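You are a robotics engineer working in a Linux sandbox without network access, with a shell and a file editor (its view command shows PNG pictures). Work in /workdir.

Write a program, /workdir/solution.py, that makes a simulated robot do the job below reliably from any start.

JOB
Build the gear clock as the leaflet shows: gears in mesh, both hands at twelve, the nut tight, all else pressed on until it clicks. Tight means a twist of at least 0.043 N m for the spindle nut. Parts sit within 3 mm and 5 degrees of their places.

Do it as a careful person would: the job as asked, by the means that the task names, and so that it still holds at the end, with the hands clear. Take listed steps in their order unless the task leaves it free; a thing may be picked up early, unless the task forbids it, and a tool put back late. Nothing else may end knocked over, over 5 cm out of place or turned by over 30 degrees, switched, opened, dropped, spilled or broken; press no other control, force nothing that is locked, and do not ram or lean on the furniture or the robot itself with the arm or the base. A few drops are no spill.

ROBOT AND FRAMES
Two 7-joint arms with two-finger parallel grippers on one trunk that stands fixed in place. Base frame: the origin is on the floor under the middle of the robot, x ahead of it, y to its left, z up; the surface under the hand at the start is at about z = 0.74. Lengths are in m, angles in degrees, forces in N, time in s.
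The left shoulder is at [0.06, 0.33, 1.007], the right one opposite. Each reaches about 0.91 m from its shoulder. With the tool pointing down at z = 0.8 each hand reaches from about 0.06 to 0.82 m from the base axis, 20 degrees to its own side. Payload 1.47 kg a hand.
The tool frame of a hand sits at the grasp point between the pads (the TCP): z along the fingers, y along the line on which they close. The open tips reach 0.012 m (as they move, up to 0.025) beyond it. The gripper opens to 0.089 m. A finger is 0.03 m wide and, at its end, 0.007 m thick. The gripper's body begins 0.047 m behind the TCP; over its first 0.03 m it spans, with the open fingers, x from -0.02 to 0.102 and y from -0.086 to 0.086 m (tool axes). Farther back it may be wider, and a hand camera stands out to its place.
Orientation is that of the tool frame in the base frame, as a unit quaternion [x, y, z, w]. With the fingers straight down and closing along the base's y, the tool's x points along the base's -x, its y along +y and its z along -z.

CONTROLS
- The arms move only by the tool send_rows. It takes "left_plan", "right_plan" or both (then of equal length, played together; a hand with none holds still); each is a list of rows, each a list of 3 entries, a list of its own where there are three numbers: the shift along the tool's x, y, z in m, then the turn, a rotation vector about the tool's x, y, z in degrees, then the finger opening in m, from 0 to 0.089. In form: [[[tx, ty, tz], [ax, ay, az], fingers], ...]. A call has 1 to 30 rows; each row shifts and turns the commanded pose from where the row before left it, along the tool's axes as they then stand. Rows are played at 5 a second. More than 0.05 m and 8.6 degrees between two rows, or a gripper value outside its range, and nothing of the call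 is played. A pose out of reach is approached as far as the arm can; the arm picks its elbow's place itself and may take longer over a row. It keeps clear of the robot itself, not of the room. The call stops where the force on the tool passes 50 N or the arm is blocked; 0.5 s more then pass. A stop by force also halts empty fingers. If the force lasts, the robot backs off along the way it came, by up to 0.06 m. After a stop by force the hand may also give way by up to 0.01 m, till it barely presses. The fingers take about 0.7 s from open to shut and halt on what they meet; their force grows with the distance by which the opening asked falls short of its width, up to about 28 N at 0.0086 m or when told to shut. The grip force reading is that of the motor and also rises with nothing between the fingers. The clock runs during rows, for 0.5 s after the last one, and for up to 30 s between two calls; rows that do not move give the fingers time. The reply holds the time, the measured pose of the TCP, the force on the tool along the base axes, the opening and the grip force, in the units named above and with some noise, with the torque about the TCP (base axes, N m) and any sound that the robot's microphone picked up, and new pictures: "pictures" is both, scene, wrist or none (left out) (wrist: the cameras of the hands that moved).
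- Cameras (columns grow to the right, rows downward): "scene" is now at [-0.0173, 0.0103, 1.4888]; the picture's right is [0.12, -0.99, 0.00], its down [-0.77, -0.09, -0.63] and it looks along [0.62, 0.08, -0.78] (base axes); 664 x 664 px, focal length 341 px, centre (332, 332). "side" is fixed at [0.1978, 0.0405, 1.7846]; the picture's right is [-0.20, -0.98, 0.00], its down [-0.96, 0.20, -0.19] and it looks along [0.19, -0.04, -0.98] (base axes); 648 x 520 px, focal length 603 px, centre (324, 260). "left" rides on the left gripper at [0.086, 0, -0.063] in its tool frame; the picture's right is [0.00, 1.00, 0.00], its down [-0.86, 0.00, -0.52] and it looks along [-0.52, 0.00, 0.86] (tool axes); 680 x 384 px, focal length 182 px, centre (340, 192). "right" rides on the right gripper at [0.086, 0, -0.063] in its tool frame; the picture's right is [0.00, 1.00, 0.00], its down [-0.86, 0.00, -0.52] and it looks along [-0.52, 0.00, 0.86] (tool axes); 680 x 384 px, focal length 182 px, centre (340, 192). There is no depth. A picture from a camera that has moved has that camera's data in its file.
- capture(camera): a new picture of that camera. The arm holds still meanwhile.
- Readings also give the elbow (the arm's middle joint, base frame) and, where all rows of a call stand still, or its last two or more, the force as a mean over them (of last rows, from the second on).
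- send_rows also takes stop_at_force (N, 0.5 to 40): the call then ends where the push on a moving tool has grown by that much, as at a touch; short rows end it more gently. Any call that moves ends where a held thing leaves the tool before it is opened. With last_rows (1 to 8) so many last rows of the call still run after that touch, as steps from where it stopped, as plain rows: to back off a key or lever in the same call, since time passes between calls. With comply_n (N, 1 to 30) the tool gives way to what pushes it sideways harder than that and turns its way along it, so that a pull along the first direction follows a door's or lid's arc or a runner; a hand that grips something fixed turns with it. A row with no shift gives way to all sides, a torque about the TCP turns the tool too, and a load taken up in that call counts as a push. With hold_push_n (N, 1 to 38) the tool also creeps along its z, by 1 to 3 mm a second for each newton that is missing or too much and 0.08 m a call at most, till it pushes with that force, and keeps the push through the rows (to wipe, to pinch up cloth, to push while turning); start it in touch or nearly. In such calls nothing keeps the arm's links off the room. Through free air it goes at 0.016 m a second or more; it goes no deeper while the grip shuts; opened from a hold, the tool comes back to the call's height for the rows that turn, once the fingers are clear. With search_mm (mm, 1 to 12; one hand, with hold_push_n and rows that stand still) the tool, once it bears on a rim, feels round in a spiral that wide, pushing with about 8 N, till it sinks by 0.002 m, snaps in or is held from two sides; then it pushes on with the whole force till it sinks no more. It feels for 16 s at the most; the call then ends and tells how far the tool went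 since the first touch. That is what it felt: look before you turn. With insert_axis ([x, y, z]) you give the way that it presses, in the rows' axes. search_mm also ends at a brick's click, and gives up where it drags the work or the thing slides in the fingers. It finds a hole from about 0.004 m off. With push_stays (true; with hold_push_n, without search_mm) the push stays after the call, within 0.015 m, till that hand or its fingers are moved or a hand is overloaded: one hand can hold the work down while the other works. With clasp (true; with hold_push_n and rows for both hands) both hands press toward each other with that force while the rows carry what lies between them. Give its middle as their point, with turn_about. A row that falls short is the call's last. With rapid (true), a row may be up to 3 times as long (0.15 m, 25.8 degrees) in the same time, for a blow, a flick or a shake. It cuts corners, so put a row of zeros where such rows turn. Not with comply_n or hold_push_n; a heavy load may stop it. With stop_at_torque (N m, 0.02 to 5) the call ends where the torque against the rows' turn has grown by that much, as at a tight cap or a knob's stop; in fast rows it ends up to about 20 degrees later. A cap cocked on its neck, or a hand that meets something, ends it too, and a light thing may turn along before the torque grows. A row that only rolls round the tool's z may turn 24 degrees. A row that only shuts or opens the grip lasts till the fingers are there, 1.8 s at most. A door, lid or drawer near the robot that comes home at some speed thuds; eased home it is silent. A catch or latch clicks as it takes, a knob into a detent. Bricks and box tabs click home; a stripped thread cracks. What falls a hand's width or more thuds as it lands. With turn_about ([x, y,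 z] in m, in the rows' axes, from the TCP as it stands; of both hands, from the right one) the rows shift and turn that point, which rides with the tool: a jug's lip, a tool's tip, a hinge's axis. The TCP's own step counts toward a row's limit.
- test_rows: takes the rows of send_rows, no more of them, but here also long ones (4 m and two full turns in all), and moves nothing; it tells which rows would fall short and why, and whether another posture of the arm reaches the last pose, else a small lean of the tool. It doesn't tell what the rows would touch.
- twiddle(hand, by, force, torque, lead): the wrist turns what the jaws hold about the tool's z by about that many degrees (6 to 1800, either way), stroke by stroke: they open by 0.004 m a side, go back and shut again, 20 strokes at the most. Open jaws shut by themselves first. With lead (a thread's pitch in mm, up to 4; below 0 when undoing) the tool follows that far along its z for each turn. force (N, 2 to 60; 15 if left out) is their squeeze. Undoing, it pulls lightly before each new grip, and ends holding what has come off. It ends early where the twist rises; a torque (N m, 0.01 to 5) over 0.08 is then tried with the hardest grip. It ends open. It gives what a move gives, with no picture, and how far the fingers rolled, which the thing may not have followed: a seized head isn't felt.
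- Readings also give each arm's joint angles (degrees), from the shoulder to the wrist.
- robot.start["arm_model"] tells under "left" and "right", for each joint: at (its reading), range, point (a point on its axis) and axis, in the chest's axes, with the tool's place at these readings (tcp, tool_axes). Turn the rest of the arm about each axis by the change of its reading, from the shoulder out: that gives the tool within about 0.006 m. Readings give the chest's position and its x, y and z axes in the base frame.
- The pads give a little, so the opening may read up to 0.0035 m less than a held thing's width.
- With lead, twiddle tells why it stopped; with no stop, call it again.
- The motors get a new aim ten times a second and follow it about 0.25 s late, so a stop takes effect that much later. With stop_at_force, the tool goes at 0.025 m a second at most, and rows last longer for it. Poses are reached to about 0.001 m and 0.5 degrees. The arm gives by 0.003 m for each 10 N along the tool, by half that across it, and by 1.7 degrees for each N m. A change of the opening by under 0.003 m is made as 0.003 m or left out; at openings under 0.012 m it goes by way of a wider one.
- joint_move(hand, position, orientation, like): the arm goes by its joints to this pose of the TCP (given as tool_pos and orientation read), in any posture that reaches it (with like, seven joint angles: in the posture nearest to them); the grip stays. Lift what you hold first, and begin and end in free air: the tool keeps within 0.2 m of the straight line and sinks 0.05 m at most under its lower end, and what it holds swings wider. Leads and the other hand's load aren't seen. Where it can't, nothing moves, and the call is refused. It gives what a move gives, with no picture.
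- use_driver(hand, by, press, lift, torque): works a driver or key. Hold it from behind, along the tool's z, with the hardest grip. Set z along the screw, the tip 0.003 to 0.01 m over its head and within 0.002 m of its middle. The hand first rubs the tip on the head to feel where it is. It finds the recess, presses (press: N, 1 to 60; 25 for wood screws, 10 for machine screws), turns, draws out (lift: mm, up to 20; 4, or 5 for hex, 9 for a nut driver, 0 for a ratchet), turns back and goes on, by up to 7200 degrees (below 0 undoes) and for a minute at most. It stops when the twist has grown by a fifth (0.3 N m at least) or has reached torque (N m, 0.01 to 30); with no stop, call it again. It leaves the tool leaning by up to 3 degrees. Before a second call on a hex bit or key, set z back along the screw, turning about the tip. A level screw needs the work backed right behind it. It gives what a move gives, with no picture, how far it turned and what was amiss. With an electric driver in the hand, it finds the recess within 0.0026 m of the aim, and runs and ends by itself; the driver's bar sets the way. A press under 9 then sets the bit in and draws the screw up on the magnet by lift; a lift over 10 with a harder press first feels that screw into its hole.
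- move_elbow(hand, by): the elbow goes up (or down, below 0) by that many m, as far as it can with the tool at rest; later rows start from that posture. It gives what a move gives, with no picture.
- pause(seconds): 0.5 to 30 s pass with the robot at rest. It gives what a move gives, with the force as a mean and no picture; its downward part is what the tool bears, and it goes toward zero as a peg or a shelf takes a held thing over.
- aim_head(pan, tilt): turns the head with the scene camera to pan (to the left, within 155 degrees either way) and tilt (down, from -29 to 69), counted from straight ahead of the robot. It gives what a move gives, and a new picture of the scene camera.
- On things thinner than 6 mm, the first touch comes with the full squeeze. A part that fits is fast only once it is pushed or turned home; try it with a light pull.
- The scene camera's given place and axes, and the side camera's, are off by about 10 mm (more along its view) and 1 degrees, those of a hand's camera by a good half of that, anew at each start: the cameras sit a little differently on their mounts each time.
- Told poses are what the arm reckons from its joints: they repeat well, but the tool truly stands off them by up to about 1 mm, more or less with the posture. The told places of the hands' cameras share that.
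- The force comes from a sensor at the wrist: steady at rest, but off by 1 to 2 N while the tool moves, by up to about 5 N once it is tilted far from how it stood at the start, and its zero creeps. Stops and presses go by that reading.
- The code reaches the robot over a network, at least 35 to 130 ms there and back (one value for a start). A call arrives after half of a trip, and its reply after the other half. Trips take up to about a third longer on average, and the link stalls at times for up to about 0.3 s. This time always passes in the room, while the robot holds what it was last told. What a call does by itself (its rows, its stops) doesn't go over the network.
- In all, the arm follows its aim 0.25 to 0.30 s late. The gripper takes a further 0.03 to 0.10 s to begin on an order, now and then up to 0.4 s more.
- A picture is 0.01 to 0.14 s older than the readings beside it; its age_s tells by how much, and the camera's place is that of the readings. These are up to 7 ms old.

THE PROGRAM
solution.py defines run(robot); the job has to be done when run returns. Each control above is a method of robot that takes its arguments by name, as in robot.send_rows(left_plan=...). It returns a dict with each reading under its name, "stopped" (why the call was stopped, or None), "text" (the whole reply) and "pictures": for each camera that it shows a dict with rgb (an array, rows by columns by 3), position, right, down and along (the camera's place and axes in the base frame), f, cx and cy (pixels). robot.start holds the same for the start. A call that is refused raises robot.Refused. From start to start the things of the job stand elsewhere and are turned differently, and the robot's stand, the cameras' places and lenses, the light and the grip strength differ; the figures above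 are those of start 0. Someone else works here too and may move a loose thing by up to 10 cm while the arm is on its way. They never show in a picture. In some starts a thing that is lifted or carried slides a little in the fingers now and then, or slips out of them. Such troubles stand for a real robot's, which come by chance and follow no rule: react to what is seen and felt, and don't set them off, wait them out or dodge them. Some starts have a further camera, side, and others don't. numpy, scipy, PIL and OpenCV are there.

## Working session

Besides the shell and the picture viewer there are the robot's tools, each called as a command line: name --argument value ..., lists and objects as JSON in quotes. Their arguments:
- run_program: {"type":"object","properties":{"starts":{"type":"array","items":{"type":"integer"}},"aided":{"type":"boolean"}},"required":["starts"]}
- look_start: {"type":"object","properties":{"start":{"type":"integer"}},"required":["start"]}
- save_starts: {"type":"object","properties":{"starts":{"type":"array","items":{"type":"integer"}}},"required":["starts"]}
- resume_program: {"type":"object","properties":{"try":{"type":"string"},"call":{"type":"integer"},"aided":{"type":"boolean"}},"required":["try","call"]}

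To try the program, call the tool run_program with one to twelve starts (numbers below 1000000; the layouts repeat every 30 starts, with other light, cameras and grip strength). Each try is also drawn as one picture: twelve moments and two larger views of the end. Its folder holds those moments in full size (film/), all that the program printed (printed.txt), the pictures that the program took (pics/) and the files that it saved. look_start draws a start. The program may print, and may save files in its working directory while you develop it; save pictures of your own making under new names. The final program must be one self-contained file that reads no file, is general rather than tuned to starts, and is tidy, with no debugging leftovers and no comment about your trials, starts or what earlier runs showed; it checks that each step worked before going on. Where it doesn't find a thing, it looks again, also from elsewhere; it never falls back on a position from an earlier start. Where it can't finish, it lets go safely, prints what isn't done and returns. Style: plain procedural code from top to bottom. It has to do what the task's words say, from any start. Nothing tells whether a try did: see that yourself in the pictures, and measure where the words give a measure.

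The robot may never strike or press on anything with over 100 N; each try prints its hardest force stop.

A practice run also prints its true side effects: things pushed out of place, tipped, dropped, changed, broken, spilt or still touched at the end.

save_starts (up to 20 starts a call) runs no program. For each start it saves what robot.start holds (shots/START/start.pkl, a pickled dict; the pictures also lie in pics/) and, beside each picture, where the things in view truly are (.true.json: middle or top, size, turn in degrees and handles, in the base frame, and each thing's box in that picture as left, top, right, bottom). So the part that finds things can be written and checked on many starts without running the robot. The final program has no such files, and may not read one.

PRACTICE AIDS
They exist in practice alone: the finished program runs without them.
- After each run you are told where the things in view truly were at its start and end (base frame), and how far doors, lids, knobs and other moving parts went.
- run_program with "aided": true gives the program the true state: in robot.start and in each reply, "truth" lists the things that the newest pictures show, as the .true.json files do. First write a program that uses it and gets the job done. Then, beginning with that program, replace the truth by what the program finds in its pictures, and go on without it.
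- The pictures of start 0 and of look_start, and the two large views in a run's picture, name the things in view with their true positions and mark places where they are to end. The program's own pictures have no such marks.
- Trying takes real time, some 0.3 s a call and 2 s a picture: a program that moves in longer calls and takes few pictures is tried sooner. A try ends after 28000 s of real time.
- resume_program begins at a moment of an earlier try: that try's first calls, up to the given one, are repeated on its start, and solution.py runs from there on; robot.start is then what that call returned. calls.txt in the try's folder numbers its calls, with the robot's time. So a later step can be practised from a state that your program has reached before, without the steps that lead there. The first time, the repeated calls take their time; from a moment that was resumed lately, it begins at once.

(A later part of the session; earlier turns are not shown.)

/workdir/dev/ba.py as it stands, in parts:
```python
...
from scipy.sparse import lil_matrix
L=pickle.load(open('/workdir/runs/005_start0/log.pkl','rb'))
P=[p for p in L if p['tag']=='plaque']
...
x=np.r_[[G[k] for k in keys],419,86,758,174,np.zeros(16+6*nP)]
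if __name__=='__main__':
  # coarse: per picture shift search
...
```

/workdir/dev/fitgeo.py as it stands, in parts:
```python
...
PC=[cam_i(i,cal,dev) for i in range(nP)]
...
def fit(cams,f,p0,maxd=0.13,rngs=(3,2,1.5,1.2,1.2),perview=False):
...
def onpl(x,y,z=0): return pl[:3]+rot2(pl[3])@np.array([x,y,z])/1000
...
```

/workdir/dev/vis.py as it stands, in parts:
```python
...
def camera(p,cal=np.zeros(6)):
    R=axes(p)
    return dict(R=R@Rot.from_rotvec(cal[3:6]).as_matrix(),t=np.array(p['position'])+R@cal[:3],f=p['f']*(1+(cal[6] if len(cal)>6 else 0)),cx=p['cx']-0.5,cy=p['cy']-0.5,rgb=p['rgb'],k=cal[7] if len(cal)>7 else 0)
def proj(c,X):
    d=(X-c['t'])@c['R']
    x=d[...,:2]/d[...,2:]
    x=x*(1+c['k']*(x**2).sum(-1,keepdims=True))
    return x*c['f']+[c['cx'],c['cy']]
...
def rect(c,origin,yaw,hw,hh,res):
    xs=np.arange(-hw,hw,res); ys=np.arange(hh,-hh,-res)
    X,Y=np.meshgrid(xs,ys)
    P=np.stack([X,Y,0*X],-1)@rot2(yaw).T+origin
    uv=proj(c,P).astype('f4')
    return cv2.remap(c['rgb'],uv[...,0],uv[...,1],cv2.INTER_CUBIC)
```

View /workdir/dev/a.png

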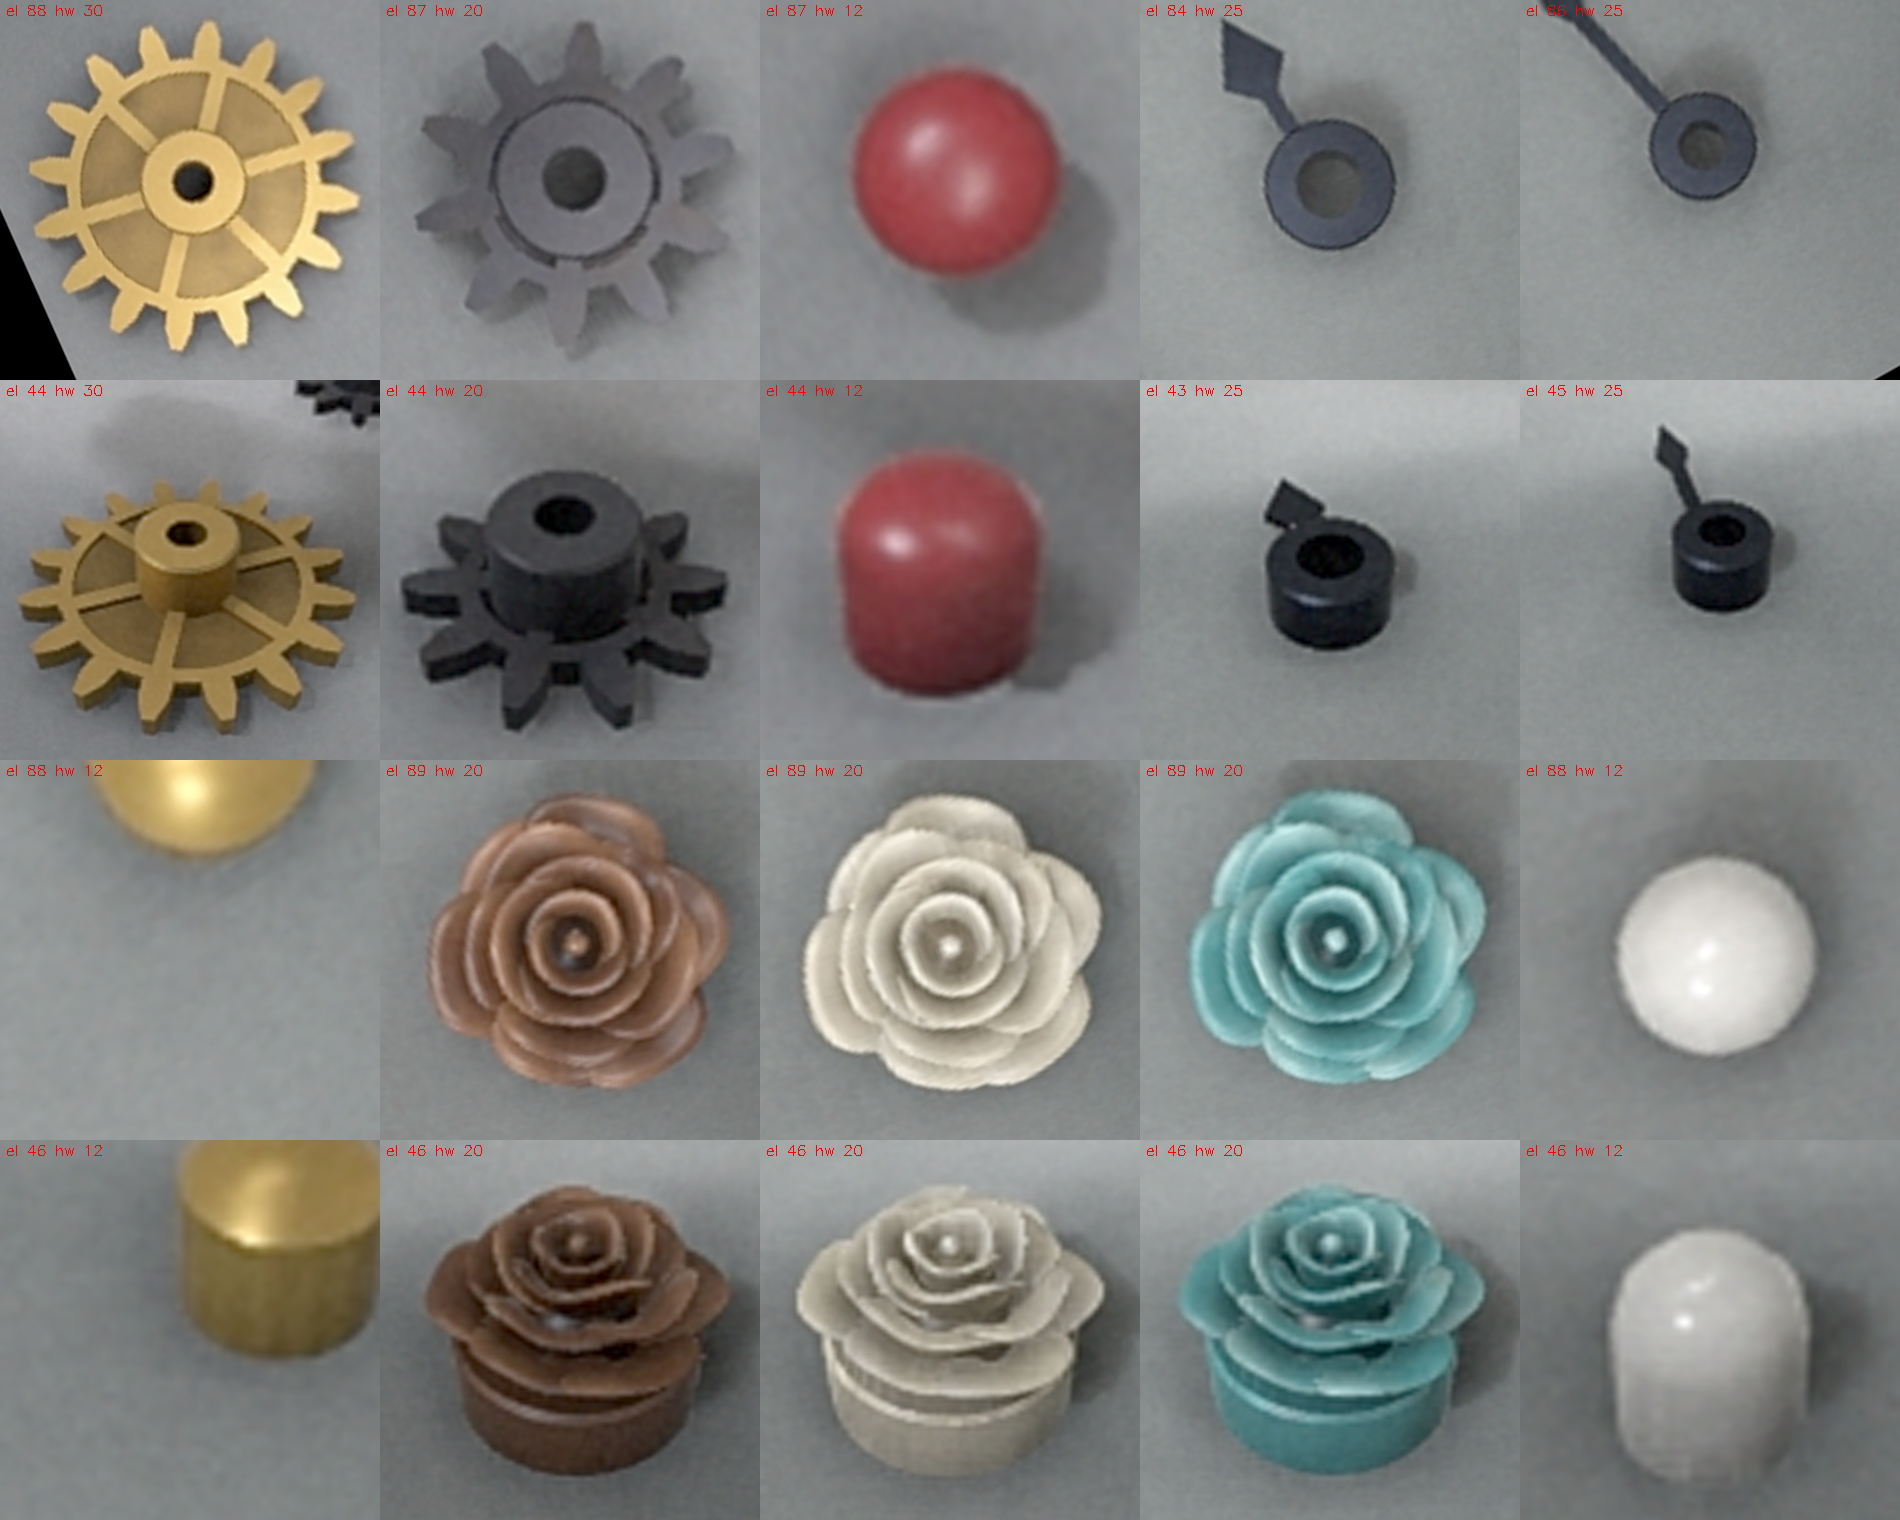

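```bash
cd /workdir/dev; cat > truth.py <<'E'
import json,glob,numpy as np
def things(i):
    th={}
    for f in glob.glob(f'/workdir/shots/{i}/pics/*.true.json'):
        for t in json.load(open(f))['things']: th[(t['name'],tuple(t['centre']))]=t
    return list(th.values())
E
python3 - <<'E'
from truth import *
A=np.array([[42,38],[80.6,24],[77.3,-14],[43,-26.5]]); Rr=np.array([[-1,64],[6,-61],[102,-55.5],[102,59],[-58,51],[-105,4],[-58,-43],[-11,4]])
for i in range(30):
    T=things(i); p=[t for t in T if 'plaque' in t['name']][0]; a=np.radians(p['yaw']); R=np.array([[np.cos(a),-np.sin(a)],[np.sin(a),np.cos(a)]]); c=np.array(p['centre'][:2])*1000
    dl=lambda X:np.round(np.linalg.norm(X-[60,330],axis=1)).astype(int); dr=lambda X:np.round(np.linalg.norm(X-[60,-330],axis=1)).astype(int)
    gp=np.array([t['centre'][:2] for t in T if 'gear' in t['name'] or 'cap' in t['name']])*1000
    print(i,p['yaw'],'axles L',dl(A@R.T+c),'R',dr(A@R.T+c).max(),'| rest R',dr(Rr@R.T+c),'L',dl(Rr@R.T+c).max(),'| left parts L',dl(gp).min(),dl(gp).max())
E
cat > pink.py <<'E'
from fitgeo import *
ims=[]
for c in PC:
    pt=onpl(102,59,5); u=proj(c,pt)
    if np.linalg.norm(pt-c['t'])<0.17 and 10<u[0]<670 and 10<u[1]<374 and (pt-c['t'])@c['R'][:,2]>0:
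        im=rect(c,pt,pl[3],0.008,0.008,0.0001)[:160,:160].copy(); im[::4,80]=(255,0,0); im[80,::4]=(255,0,0); ims.append(im)
cv2.imwrite('a.png',np.hstack(ims[:9])[:,:,::-1])
for s in ([102,59],[103,58],[104,60],[102,60]):
  print(fit(PC,lambda p:(onpl(p[0],p[1]),[(2.5,0),(2.5,4.5),(1.8,5.3)]),s,maxd=0.19,rngs=(3,2,1.5,1.2,1.2)))
E
python3 pink.py
```

```text
0 174.0 axles L [418 379 360 384] R 549 | rest R [499 597 549 446 546 613 618 553] L 531 | left parts L 306 439
1 17.0 axles L [537 573 600 589] R 605 | rest R [545 509 604 637 488 425 452 512] L 648 | left parts L 343 480
2 -100.0 axles L [585 593 560 530] R 538 | rest R [586 498 429 516 619 626 561 552] L 634 | left parts L 343 480
3 -158.0 axles L [482 460 423 421] R 435 | rest R [441 484 402 345 499 558 532 470] L 531 | left parts L 243 378
4 170.0 axles L [652 611 595 619] R 572 | rest R [556 622 549 472 612 676 662 596] L 766 | left parts L 433 571
5 -86.0 axles L [481 495 465 432] R 564 | rest R [612 520 454 544 642 648 582 576] L 535 | left parts L 308 453
6 -81.0 axles L [596 615 588 554] R 561 | rest R [602 489 452 560 618 606 540 554] L 654 | left parts L 343 480
7 -92.0 axles L [586 590 555 528] R 665 | rest R [712 618 555 646 742 744 678 675] L 631 | left parts L 408 548
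8 -88.0 axles L [614 624 592 561] R 639 | rest R [684 579 528 629 707 702 635 641] L 665 | left parts L 355 488
9 157.0 axles L [530 489 478 506] R 501 | rest R [446 548 505 398 492 558 566 501] L 656 | left parts L 362 500
10 4.0 axles L [559 600 614 591] R 710 | rest R [670 601 687 748 619 552 558 624] L 656 | left parts L 408 548
11 163.0 axles L [560 519 515 547] R 658 | rest R [610 707 654 554 658 724 729 663] L 698 | left parts L 413 551
12 -86.0 axles L [475 493 465 431] R 520 | rest R [568 477 410 501 599 605 539 532] L 532 | left parts L 257 390
13 -88.0 axles L [702 714 683 652] R 638 | rest R [679 565 529 638 694 680 614 630] L 755 | left parts L 440 578
14 15.0 axles L [579 614 641 632] R 586 | rest R [523 494 590 617 465 404 435 493] L 689 | left parts L 344 485
15 -91.0 axles L [622 637 607 574] R 533 | rest R [577 471 422 526 599 593 527 533] L 677 | left parts L 292 430
16 -90.0 axles L [716 731 701 668] R 585 | rest R [625 509 477 587 638 622 556 574] L 771 | left parts L 388 526
17 -89.0 axles L [644 658 629 596] R 569 | rest R [612 503 459 565 631 622 556 566] L 699 | left parts L 390 528
18 -169.0 axles L [627 592 564 578] R 573 | rest R [586 621 533 488 644 702 673 613] L 708 | left parts L 435 572
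19 -90.0 axles L [591 605 576 543] R 540 | rest R [586 483 429 530 610 607 540 543] L 646 | left parts L 294 431
20 -162.0 axles L [648 619 586 591] R 504 | rest R [536 548 455 433 593 645 606 551] L 709 | left parts L 388 525
21 164.0 axles L [540 499 489 518] R 588 | rest R [542 637 584 484 591 657 660 594] L 669 | left parts L 390 525
22 -166.0 axles L [541 506 479 494] R 595 | rest R [596 644 561 503 654 715 692 629] L 627 | left parts L 396 540
23 -82.0 axles L [660 683 660 624] R 511 | rest R [548 429 407 520 557 537 473 495] L 721 | left parts L 288 441
24 -90.0 axles L [653 658 623 596] R 711 | rest R [757 654 600 699 781 777 710 715] L 699 | left parts L 438 573
25 -85.0 axles L [657 678 653 618] R 512 | rest R [551 434 405 517 563 546 481 500] L 717 | left parts L 344 485
26 -86.0 axles L [622 632 599 569] R 655 | rest R [700 593 544 647 721 713 647 655] L 673 | left parts L 402 537
27 -99.0 axles L [615 625 593 563] R 519 | rest R [566 471 408 503 594 597 531 528] L 666 | left parts L 340 478
28 -165.0 axles L [479 449 417 424] R 498 | rest R [492 548 470 402 549 611 592 527] L 546 | left parts L 295 430
29 -94.0 axles L [664 675 644 612] R 577 | rest R [621 515 466 569 643 637 570 577] L 716 | left parts L 397 534
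(array([102.95919278,  59.64386785]), np.float64(0.7064336506521434), 7)
(array([101.78671924,  56.62504976]), np.float64(0.19479612496962417), 7)
(array([103.25817017,  59.4881498 ]), np.float64(0.6142026523789355), 7)
(array([102.67203056,  59.70145641]), np.float64(0.6801412896941201), 7)
```

View /workdir/dev/a.png

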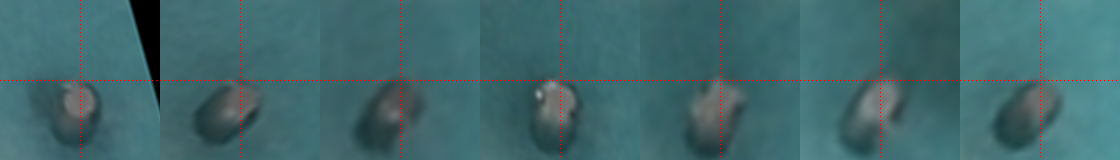

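```bash
cd /workdir/dev; cat > core.py <<'E'
import cv2
import numpy as np
from scipy.spatial.transform import Rotation

UP = np.array([0.0, 0.0, 1.0])


def spin(degrees):
    """Rotation matrices about the vertical."""
    c, s = np.cos(np.radians(degrees)), np.sin(np.radians(degrees))
    o = np.zeros_like(c)
    return np.stack([c, -s, o, s, c, o, o, o, o + 1], -1).reshape(np.shape(c) + (3, 3))


def turned(rotvec):
    return Rotation.from_rotvec(rotvec, degrees=True).as_matrix()


def unit(v):
    return v / (np.linalg.norm(v, axis=-1, keepdims=True) + 1e-12)


def wall(points, normals, profile):
    """Outline of an upright wall: per point its outward normal and a rib of (inset, height) steps."""
    profile = np.array(list(profile) + [profile[-1]] * (6 - len(profile)), float)
    out = np.c_[unit(np.array(normals, float)), np.zeros(len(points))]
    foot = np.c_[points, np.zeros(len(points))]
    ribs = foot[:, None] - out[:, None] * profile[:, :1] + UP * profile[:, 1:]
    return np.concatenate([out[:, None], ribs], 1)


def ring(radius, profile, count, centre=(0, 0)):
    out = spin(np.arange(count) * 360 / count)[:, :2, 0]
    return wall(np.add(centre, radius * out), out, profile)


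def edge(start, end, profile, count):
    """A straight wall whose outside lies to the right of the way from start to end."""
    way = np.subtract(end, start)
    points = start + way * (np.arange(count)[:, None] + 0.5) / count
    return wall(points, [[way[1], -way[0]]] * count, profile)


def mirrored(corners, profile, counts):
    """Walls along a chain of corners and along its mirror image in the x axis."""
    walls = []
    for (ax, ay), (bx, by), count in zip(corners, corners[1:], counts):
        walls += [edge((bx, by), (ax, ay), profile, count), edge((ax, -ay), (bx, -by), profile, count)]
    return np.concatenate(walls)


def dome(height, depth, radius):
    angles = np.radians([0, 20, 40, 60, 80])
    return [(0, 0)] + list(zip(radius * (1 - np.cos(angles)), height - depth + depth * np.sin(angles)))


def gear_outline(teeth):
    pitch = 1.5 * teeth
    tooth = mirrored([(pitch - 3, 1.9), (pitch - 0.5, 1.9), (pitch + 2.5, 0.65)], [(0, 0), (0, 3.5)], [1, 2])
    tip = edge((pitch + 2.5, -0.6), (pitch + 2.5, 0.6), [(0, 0), (0, 3.5)], 1)
    rim = [np.concatenate([tooth, tip]) @ spin(360 * k / teeth).T for k in range(teeth)]
    return np.concatenate(rim + [ring(8, [(0, 13)], 24), ring(3.2, [(0, 13)], 16)])


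def make_view(picture, mount=np.zeros(6)):
    u, _, v = np.linalg.svd(np.array([picture["right"], picture["down"], picture["along"]]).T)
    view = dict(told_eye=1000 * np.array(picture["position"]), told_axes=u @ v, f=picture["f"],
                centre=np.array([picture["cx"], picture["cy"]]) - 0.5,
                rgb=cv2.GaussianBlur(picture["rgb"].astype(np.float32), (0, 0), 0.5))
    return mounted(view, mount)


def mounted(view, mount):
    """The view with its camera shifted and turned on its mount."""
    axes = view["told_axes"]
    return dict(view, eye=view["told_eye"] + axes @ mount[:3], axes=axes @ turned(mount[3:]))


def project(view, points):
    local = (points - view["eye"]) @ view["axes"]
    return local[..., :2] / np.maximum(local[..., 2:], 1e-3) * view["f"] + view["centre"]


def in_picture(view, pixels):
    height, width = view["rgb"].shape[:2]
    return ((pixels > 3) & (pixels < [width - 4, height - 4])).all(-1)


def sample(image, pixels):
    """Bilinear samples of an image at any array of pixel positions."""
    flat = np.clip(pixels, -9, 9999).astype(np.float32).reshape(-1, 2)
    padded = np.zeros((-(-len(flat) // 1024) * 1024, 2), np.float32)
    padded[:len(flat)] = flat
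    values = cv2.remap(image, padded.reshape(-1, 1024, 2), None, cv2.INTER_LINEAR, borderMode=cv2.BORDER_REPLICATE)
    return values.reshape((-1,) + image.shape[2:])[:len(flat)].reshape(pixels.shape[:-1] + image.shape[2:])


def placed(points, pose):
    """Points of a thing in the base frame; a pose is x, y, z and the turn about the vertical."""
    return points @ np.swapaxes(spin(pose[..., 3]), -1, -2) + pose[..., None, :3]


def contour(view, outline, pose):
    """The point of each rib that the camera sees against the background."""
    out, ribs = outline[:, 0], outline[:, 1:]
    sight = (view["eye"] - pose[:3]) @ spin(pose[3]) - ribs[:, 0]
    side = out * sight[:, 2:] - UP * (out * sight).sum(1, keepdims=True)
    return ribs[np.arange(len(ribs)), np.einsum("nki,ni->nk", ribs, side).argmax(1)]


def drawn(view, outline, pose):
    """Contour points, their pixels and the outward normals in the picture."""
    points = contour(view, outline, pose)
    pixels = project(view, placed(points, pose))
    along = unit(project(view, placed(points + 0.1 * np.cross(UP, outline[:, 0]), pose)) - pixels)
    return points, pixels, np.c_[-along[:, 1], along[:, 0]]


def find_edges(view, pixels, normals, reach, tint=None):
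    """Offsets along the normals to the nearest clear edge, and which of them are clear."""
    steps = np.arange(-reach - 1, reach + 1.01, 0.25)
    colours = sample(view["rgb"], pixels[:, None] + steps[:, None] * normals[:, None])
    change = colours[:, :-4] - colours[:, 4:]
    strength = np.linalg.norm(change, axis=-1) if tint is None else change @ tint
    steps = steps[2:-2]
    best = (strength * np.exp(-0.5 * (steps / reach) ** 2))[:, 2:-2].argmax(1) + 2
    peak = strength[np.arange(len(best)), best]
    weight = np.clip(strength - 0.6 * peak[:, None], 0, None) * (abs(steps - steps[best, None]) < 1.3)
    offsets = (weight * steps).sum(1) / (weight.sum(1) + 1e-9)
    return offsets, (peak > 8) & in_picture(view, pixels)


def fit_outline(scene, outline, start, spread, reaches, tint=None):
    """Fits parameters so that an outline lies on the edges in the pictures.

    scene(parameters) lists (view, pose) pairs; spread is the prior's width for each parameter.
    Returns the parameters and, per pair, which outline points lie on an edge.
    """
    start, spread = np.array(start, float), np.array(spread, float)
    values = start.copy()
    for reach in reaches:
        matches = []
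        for view, pose in scene(values):
            points, pixels, normals = drawn(view, outline, pose)
            offsets, clear = find_edges(view, pixels, normals, reach, tint)
            matches.append((points, pixels + offsets[:, None] * normals, normals, clear))

        def misses(trial):
            return np.concatenate([((project(view, placed(points, pose)) - found) * normals).sum(1)
                                   for (view, pose), (points, found, normals, _) in zip(scene(trial), matches)])

        clear = np.concatenate([match[3] for match in matches])
        scale = max(0.35, reach / 4)
        miss = misses(values)
        slope = np.stack([(misses(values + step) - miss) / 1e-3 for step in 1e-3 * np.eye(len(values))], 1)
        slope[~clear] = 0
        change = np.zeros(len(values))
        for _ in range(4):
            weight = 0.3 / (scale ** 2 + (miss + slope @ change) ** 2)
            change = -np.linalg.solve(slope.T @ (slope * weight[:, None]) + np.diag(spread ** -2),
                                      slope.T @ (weight * miss) + (values - start) / spread ** 2)
        values = values + change
    return values, (clear & (abs(misses(values)) < 0.6)).reshape(len(matches), -1)


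def edge_scores(view, outline, poses):
    """How well the outline lies on edges of its own direction, for poses near one another."""
    scores = np.zeros(len(poses))
    for yaw in np.unique(poses[:, 3]):
        group = poses[:, 3] == yaw
        points, _, normals = drawn(view, outline, poses[group].mean(0))
        pixels = project(view, placed(points, poses[group]))
        across, along = 0.7 * normals, 0.7 * normals[:, ::-1] * [1, -1]
        strength = [np.linalg.norm(sample(view["rgb"], pixels + step) - sample(view["rgb"], pixels - step), axis=-1)
                    for step in (across, along)]
        excess = np.clip(strength[0] - strength[1], 0, None) * in_picture(view, pixels)
        scores[group] = (excess / (excess + 12)).mean(1)
    return scores


def around(pose, reach, step, turns=(0,)):
    shifts = np.arange(-reach, reach + 1e-6, step)
    return pose + np.array([[x, y, 0, turn] for turn in turns for x in shifts for y in shifts])


FLAT = [(0, 0)]
WARM = np.array([1, -0.5, -0.5])
DIAL = (-58, 4)
AXLES = [(42, 38), (80.6, 23.95), (77.3, -14), (42.95, -26.55)]
PLAQUE = np.concatenate(
    [ring(59.35, [(0, 0), (0, 2.3)], 120, DIAL)] + [ring(8, [(0, 0), (0, 1.1)], 24, axle) for axle in AXLES]
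    + [edge((-108, 80.45), (108, 80.45), FLAT, 70), edge((108, -80.45), (-108, -80.45), FLAT, 70),
       edge((120.55, 68), (120.55, -68), FLAT, 44), edge((-120.55, -68), (-120.55, 68), FLAT, 44)])
BLADE = [(0, 0), (0, 1.2)]
OUT = dict(brass=gear_outline(16), silver=gear_outline(11), copper=gear_outline(14), black=gear_outline(10),
    cap=ring(6.45, dome(12, 4, 6.45), 48), pearl=ring(6, dome(13.3, 4.6, 6), 48),
    nut=ring(6.3, [(0, 0), (0, 9)], 48),
    hour=np.concatenate([ring(8.4, [(0, 0), (0, 9)], 40), ring(4.2, [(0, 9)], 16), mirrored([(9, 1.3), (15, 1.3), (18.5, 4.5), (26, 0)], BLADE, [4, 4, 6])]),
    minute=np.concatenate([ring(7, [(0, 0), (0, 8)], 40), ring(3.2, [(0, 8)], 16), mirrored([(8, 1.1), (26, 1.1), (30, 2.8), (39, 0)], BLADE, [10, 3, 6])]),
    rose=np.concatenate([ring(13, [(0, 0), (0, 9)], 60), ring(13, [(0, 9)], 60)]))
TEETH = dict(brass=16, silver=11, copper=14, black=10)
E
cat > t1.py <<'E'
from core import *
import pickle
np.set_printoptions(suppress=True,linewidth=200,precision=2)
L=pickle.load(open('/workdir/runs/005_start0/log.pkl','rb'))
mounts={}
for h in ('left','right'):
  V=[make_view(p) for p in L if p['tag']=='plaque' and p['cam']==h]
  for sel in ([0,3,6],[1,2,4,5,7,8],list(range(12))):
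    sc=lambda x:[(mounted(V[i],x[4:]),x[:4]) for i in sel]
    x,on=fit_outline(sc,PLAQUE,[419,86,759,174,0,0,0,0,0,0],[20,20,.01,5,5,5,5,.7,.7,.7],[12,9,6,4,3,2,1.5,1.5],WARM)
    print(h,x,on.sum(1))
  mounts[h]=x[4:]
Q=[make_view(p,mounts[p['cam']]) for p in L if p['tag']=='parts']
T=[(0,'brass',[368,277]),(3,'silver',[366,357]),(6,'copper',[448,359]),(9,'black',[450,277]),(12,'cap',[396,427]),(15,'hour',[484,-150]),(18,'minute',[478,-200]),(21,'nut',[472,-250]),(24,'rose',[420,-138]),(27,'rose',[413,-196]),(30,'rose',[406,-253]),(36,'pearl',[360,-188])]
ims=[]
for i,k,xy in T:
    turns=np.arange(0,360/TEETH[k],3) if k in TEETH else np.arange(-30,30,3) if k in('hour','minute') else (0,)
    ps=around(np.r_[xy,746,0],8,1,turns); s=edge_scores(Q[i+1],OUT[k],ps); p0=ps[s.argmax()]
    print(k,p0,s.max().round(2))
    for sel in ([0],[1],[2],[0,1,2]):
        x,on=fit_outline(lambda x:[(Q[i+j],x) for j in sel],OUT[k],p0,[3,3,.01 if len(sel)==1 else 3,10],[2,1.5,1.2,1.2])
        print('    ',x,on.mean(1))
    col=[]
    for j in (0,1):
        v=Q[i+j]; _,u,n=drawn(v,OUT[k],x); c=(u.max(0)+u.min(0))/2; hw=np.ptp(u,axis=0).max()*.6; s=160/hw
        im=cv2.warpAffine(v['rgb'],np.array([[s,0,160-s*c[0]],[0,s,160-s*c[1]]]),(320,320),flags=cv2.INTER_CUBIC).clip(0,255).astype('u1')
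        for q,m in zip(u,n):
            q=(q-c)*s+160; cv2.line(im,tuple(q.astype(int).tolist()),tuple((q+4*m).astype(int).tolist()),(0,255,0),1)
        col.append(im)
    ims.append(np.vstack(col))
cv2.imwrite('a.png',np.vstack([np.hstack(ims[:6]),np.hstack(ims[6:])])[:,:,::-1])
E
time python3 t1.py
```

```text
left [419.69  87.15 759.   174.06  -5.64  -0.43  -4.89  -0.43   0.08   0.09] [371 420 374]
left [419.77  87.05 759.   173.96  -4.83   0.03  -4.35  -0.35  -0.14   0.09] [347 214 312 280 228 327]
left [419.73  87.14 759.   173.96  -4.68   0.33  -4.4   -0.24  -0.18   0.07] [373 324 217 415 316 285 366 221 327 340 180 307]
right [419.49  86.56 759.   174.66   0.85  -1.63  -0.17  -0.4    0.23   0.07] [376 403 402]
right [419.58  85.85 759.   174.02   0.47  -0.98   0.46  -0.31   0.02   0.65] [365 195 308 230 234 337]
right [419.63  86.04 759.   174.04   0.49  -1.12   0.32  -0.34   0.06   0.66] [355 366 209 401 319 230 347 227 273 261 188 292]
brass [369. 278. 746.   0.] 0.68
     [368.63 278.03 746.    -0.35] [0.52]
     [369.17 278.31 746.    -0.46] [0.57]
     [368.65 277.85 746.    -0.61] [0.57]
     [368.62 277.94 746.58  -0.62] [0.62 0.78 0.55]
silver [367. 358. 746.  21.] 0.63
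     [366.7  358.06 746.    20.31] [0.47]
     [367.26 358.23 746.    19.63] [0.5]
     [366.79 357.86 746.    19.69] [0.53]
     [366.67 357.84 746.21  19.68] [0.5  0.68 0.51]
copper [449. 360. 746.   9.] 0.66
     [448.86 359.85 746.     8.35] [0.54]
     [449.01 360.2  746.     7.96] [0.8]
     [448.83 359.84 746.     7.99] [0.64]
     [448.77 359.85 746.61   7.97] [0.65 0.81 0.56]
black [451. 278. 746.  15.] 0.63
     [450.71 277.92 746.    16.19] [0.67]
     [450.72 277.91 746.    15.84] [0.85]
     [450.58 277.95 746.    15.91] [0.5]
     [450.66 277.93 746.    15.94] [0.64 0.85 0.48]
cap [397. 428. 746.   0.] 0.75
     [396.72 428.06 746.     0.  ] [1.]
     [396.79 427.93 746.     0.  ] [0.96]
     [396.79 428.18 746.     0.  ] [0.96]
     [396.73 428.06 746.08   0.  ] [1.   0.94 0.94]
hour [ 486. -150.  746.   -9.] 0.52
     [ 485.61 -150.55  746.     -6.85] [0.67]
     [ 485.43 -150.5   746.    -10.82] [0.74]
     [ 484.71 -150.12  746.    -11.13] [0.6]
     [ 485.7  -150.59  744.98  -11.31] [0.58 0.7  0.67]
minute [ 480. -203.  746.   -6.] 0.65
     [ 479.18 -202.18  746.     -6.49] [0.97]
     [ 479.55 -202.42  746.     -6.54] [0.88]
     [ 478.6  -201.87  746.     -6.57] [0.81]
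     [ 479.21 -202.19  746.01   -6.54] [0.97 0.81 0.59]
nut [ 475. -256.  746.    0.] 0.48
     [ 475.55 -255.79  746.     -0.  ] [0.48]
     [ 474.28 -255.74  746.     -0.  ] [0.48]
     [ 476.2 -256.2  746.    -0. ] [0.48]
     [ 475.38 -255.75  746.82   -0.  ] [0.48 0.21 0.5 ]
rose [ 425. -139.  746.    0.] 0.44
     [ 425.18 -139.15  746.      0.  ] [0.32]
     [ 424.29 -139.04  746.      0.  ] [0.47]
     [ 425.15 -139.35  746.     -0.  ] [0.31]
     [ 425.19 -139.4   745.54    0.  ] [0.37 0.41 0.3 ]
rose [ 419. -200.  746.    0.] 0.58
     [ 418.53 -199.31  746.     -0.  ] [0.27]
     [ 418.64 -199.78  746.      0.  ] [0.58]
     [ 419.15 -200.23  746.      0.  ] [0.41]
     [ 418.66 -199.8   745.93    0.  ] [0.25 0.57 0.36]
rose [ 410. -255.  746.    0.] 0.5
     [ 409.95 -254.77  746.      0.  ] [0.42]
     [ 410.36 -254.47  746.     -0.  ] [0.53]
     [ 409.96 -255.16  746.      0.  ] [0.41]
     [ 410.32 -254.7   745.71    0.  ] [0.38 0.52 0.4 ]
pearl [ 360. -188.  746.    0.] 0.7
     [ 359.69 -188.12  746.      0.  ] [1.]
     [ 360.21 -188.05  746.     -0.  ] [0.85]
     [ 358.83 -187.57  746.     -0.  ] [0.79]
     [ 359.72 -188.09  745.3    -0.  ] [1.   0.31 0.56]
real	0m1.762s
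user	0m1.538s
sys	0m0.358s
```

View /workdir/dev/a.png

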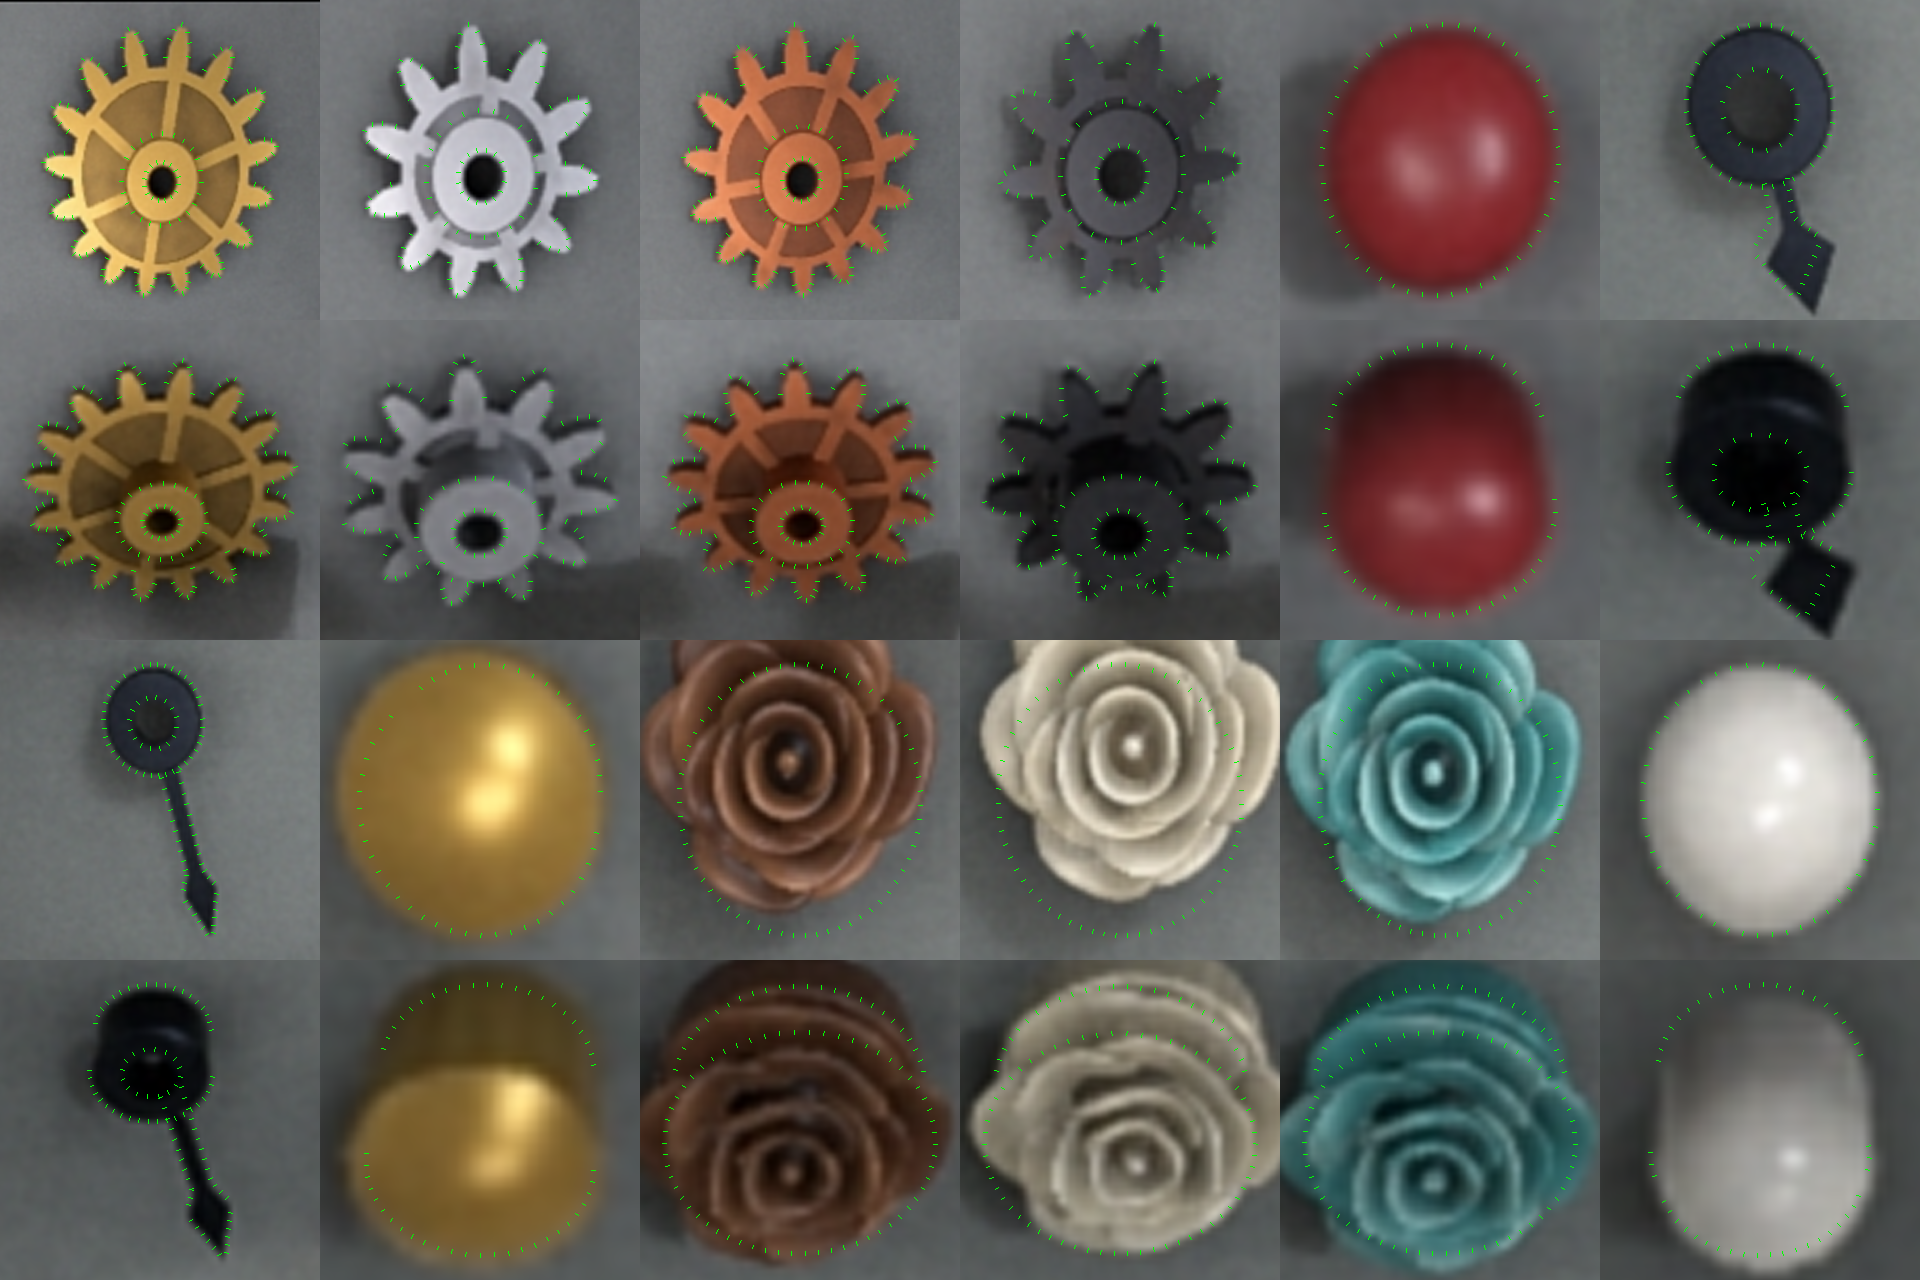

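```bash
cd /workdir/dev; cat > t2.py <<'E'
from core import *
import pickle
from scipy.optimize import minimize
np.set_printoptions(suppress=True,linewidth=200,precision=2)
L=pickle.load(open('/workdir/runs/005_start0/log.pkl','rb'))
mounts=dict(left=np.array([-4.68,0.33,-4.4,-0.24,-0.18,0.07]),right=np.array([0.49,-1.12,0.32,-0.34,0.06,0.66]))
Q=[make_view(p,mounts[p['cam']]) for p in L if p['tag']=='parts']
def fitdims(views,f,x0):
    def cost(x):
        o=f(x[3:]); return -np.mean([edge_scores(v,o,np.r_[x[:3],0][None])[0] for v in views])
    best=None
    for t in range(4):
        s=np.array(x0,float) if best is None else best.x
        r=minimize(cost,s,method='Nelder-Mead',options=dict(initial_simplex=np.vstack([s,s+np.diag(np.random.choice([-1,1],len(s))*0.7)]),xatol=.01,fatol=1e-4))
        if best is None or r.fun<best.fun: best=r
    return best.x,round(-best.fun,2)
if __name__=='__main__':
    print('nut',fitdims(Q[21:24],lambda d:ring(d[0],[(0,0),(0,d[1]),(2,d[1]+d[2])],48),[475.3,-255.5,746,6.9,10.5,0.7]))
    print('pearl',fitdims(Q[36:39],lambda d:ring(d[0],dome(d[1],d[2],d[0]),48),[359.7,-188.1,746,6,14,5]))
    print('cap',fitdims(Q[12:15],lambda d:ring(d[0],dome(d[1],d[2],d[0]),48),[396.7,428,746,6.4,12,4]))
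    print('hour',fitdims(Q[15:18],lambda d:np.concatenate([ring(d[0],[(0,0),(0,d[1])],48),ring(d[2],[(0,d[1])],24)]),[485.6,-150.5,746,8.4,8,4.2]))
    print('minute',fitdims(Q[18:21],lambda d:np.concatenate([ring(d[0],[(0,0),(0,d[1])],48),ring(d[2],[(0,d[1])],24)]),[479.2,-202.2,746,7,8,3.2]))
    for k,(i,xy) in dict(brass=(0,[368.6,277.9]),black=(9,[450.66,277.93]),copper=(6,[448.8,359.85])).items():
        print(k,fitdims(Q[i:i+3],lambda d:np.concatenate([ring(d[0],[(0,13)],48),ring(d[1],[(0,13)],24)]),[*xy,746,8,3.2]))
    # rose bead
    ims=[]
    for i,xy in ((24,[420.3,-138.3]),(27,[413.4,-196]),(30,[406.5,-253.5]),(33,[399.7,-311.2])):
        ps=np.array([[xy[0]+a,xy[1]+b,z,0] for a in np.arange(-2,2,.2) for b in np.arange(-2,2,.2) for z in np.arange(760,768,.25)])
        a=np.radians(np.arange(0,360,30)); off=np.c_[np.cos(a),np.sin(a)]
        s=0
        for v in Q[i:i+3]:
            u=project(v,ps[:,:3]); r=2*v['f']/np.linalg.norm(ps[0,:3]-v['eye'])
            g=v['rgb'].mean(2); s=s+(sample(g,u[:,None]+0.3*r*off).mean(1)-sample(g,u[:,None]+r*off).mean(1))
        b=ps[s.argmax()]; print('bead',b)
        near=lambda o:o[(o[:,0]@spin(-20)[:,0])<-0.2]
        print('  base',fitdims(Q[i+1:i+3],lambda d:np.concatenate([near(ring(d[0],[(0,0)],90)),near(ring(d[0],[(0,d[1])],90))]),[b[0],b[1],746,13,8]))
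        def top(v,c,z,hw,yaw=-7):
            X,Y=np.meshgrid(np.linspace(-hw,hw,600),np.linspace(hw,-hw,600))
            im=sample(v['rgb'],project(v,np.stack([X,Y,0*X],-1)@spin(yaw).T+[c[0],c[1],z])).clip(0,255).astype('u1').copy()
            for t in np.arange(-hw,hw+1,5):
                q=min(599,int((t+hw)/2/hw*600)); im[q,::4]=(255,0,0); im[::4,q]=(255,0,0)
            return im
        if i==27: ims.append(top(Q[i],b,758,20))
    ims.append(top(Q[15],np.array([485.6,-150.5])+15*spin(-7)[:2,0],747,20))
    ims.append(top(Q[18],np.array([479.2,-202.2])+20*spin(-7)[:2,0],747,25))
    cv2.imwrite('a.png',np.hstack(ims)[:,:,::-1])
E
time python3 t2.py
```

```text
nut (array([ 475.18, -256.15,  744.29,    6.84,   11.09,    0.44]), np.float64(0.64))
pearl (array([ 359.89, -188.09,  745.26,    6.11,   13.23,    4.38]), np.float64(0.7))
cap (array([396.67, 428.07, 746.05,   6.37,  12.1 ,   4.33]), np.float64(0.75))
hour (array([ 485.67, -150.57,  745.27,    8.46,    8.83,    4.39]), np.float64(0.71))
minute (array([ 479.2 , -202.15,  745.45,    6.9 ,    8.66,    3.25]), np.float64(0.7))
brass (array([368.67, 278.07, 745.54,   7.66,   3.02]), np.float64(0.81))
black (array([450.68, 277.86, 745.83,   7.49,   3.13]), np.float64(0.66))
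copper (array([448.74, 359.91, 745.76,   7.69,   3.05]), np.float64(0.75))
bead [ 420.3 -138.7  764.     0. ]
  base (array([ 421.18, -139.2 ,  742.72,   13.1 ,    9.76]), np.float64(0.62))
bead [ 413.4  -196.2   764.25    0.  ]
  base (array([ 413.74, -196.3 ,  746.49,   13.39,    7.68]), np.float64(0.61))
bead [ 406.5 -253.7  764.     0. ]
  base (array([ 408.7 , -254.5 ,  740.95,   13.39,   10.02]), np.float64(0.64))
bead [ 399.7  -311.4   764.25    0.  ]
  base (array([ 399.58, -311.17,  746.61,   13.27,    7.96]), np.float64(0.58))
real	0m5.927s
user	0m5.843s
sys	0m0.274s
```

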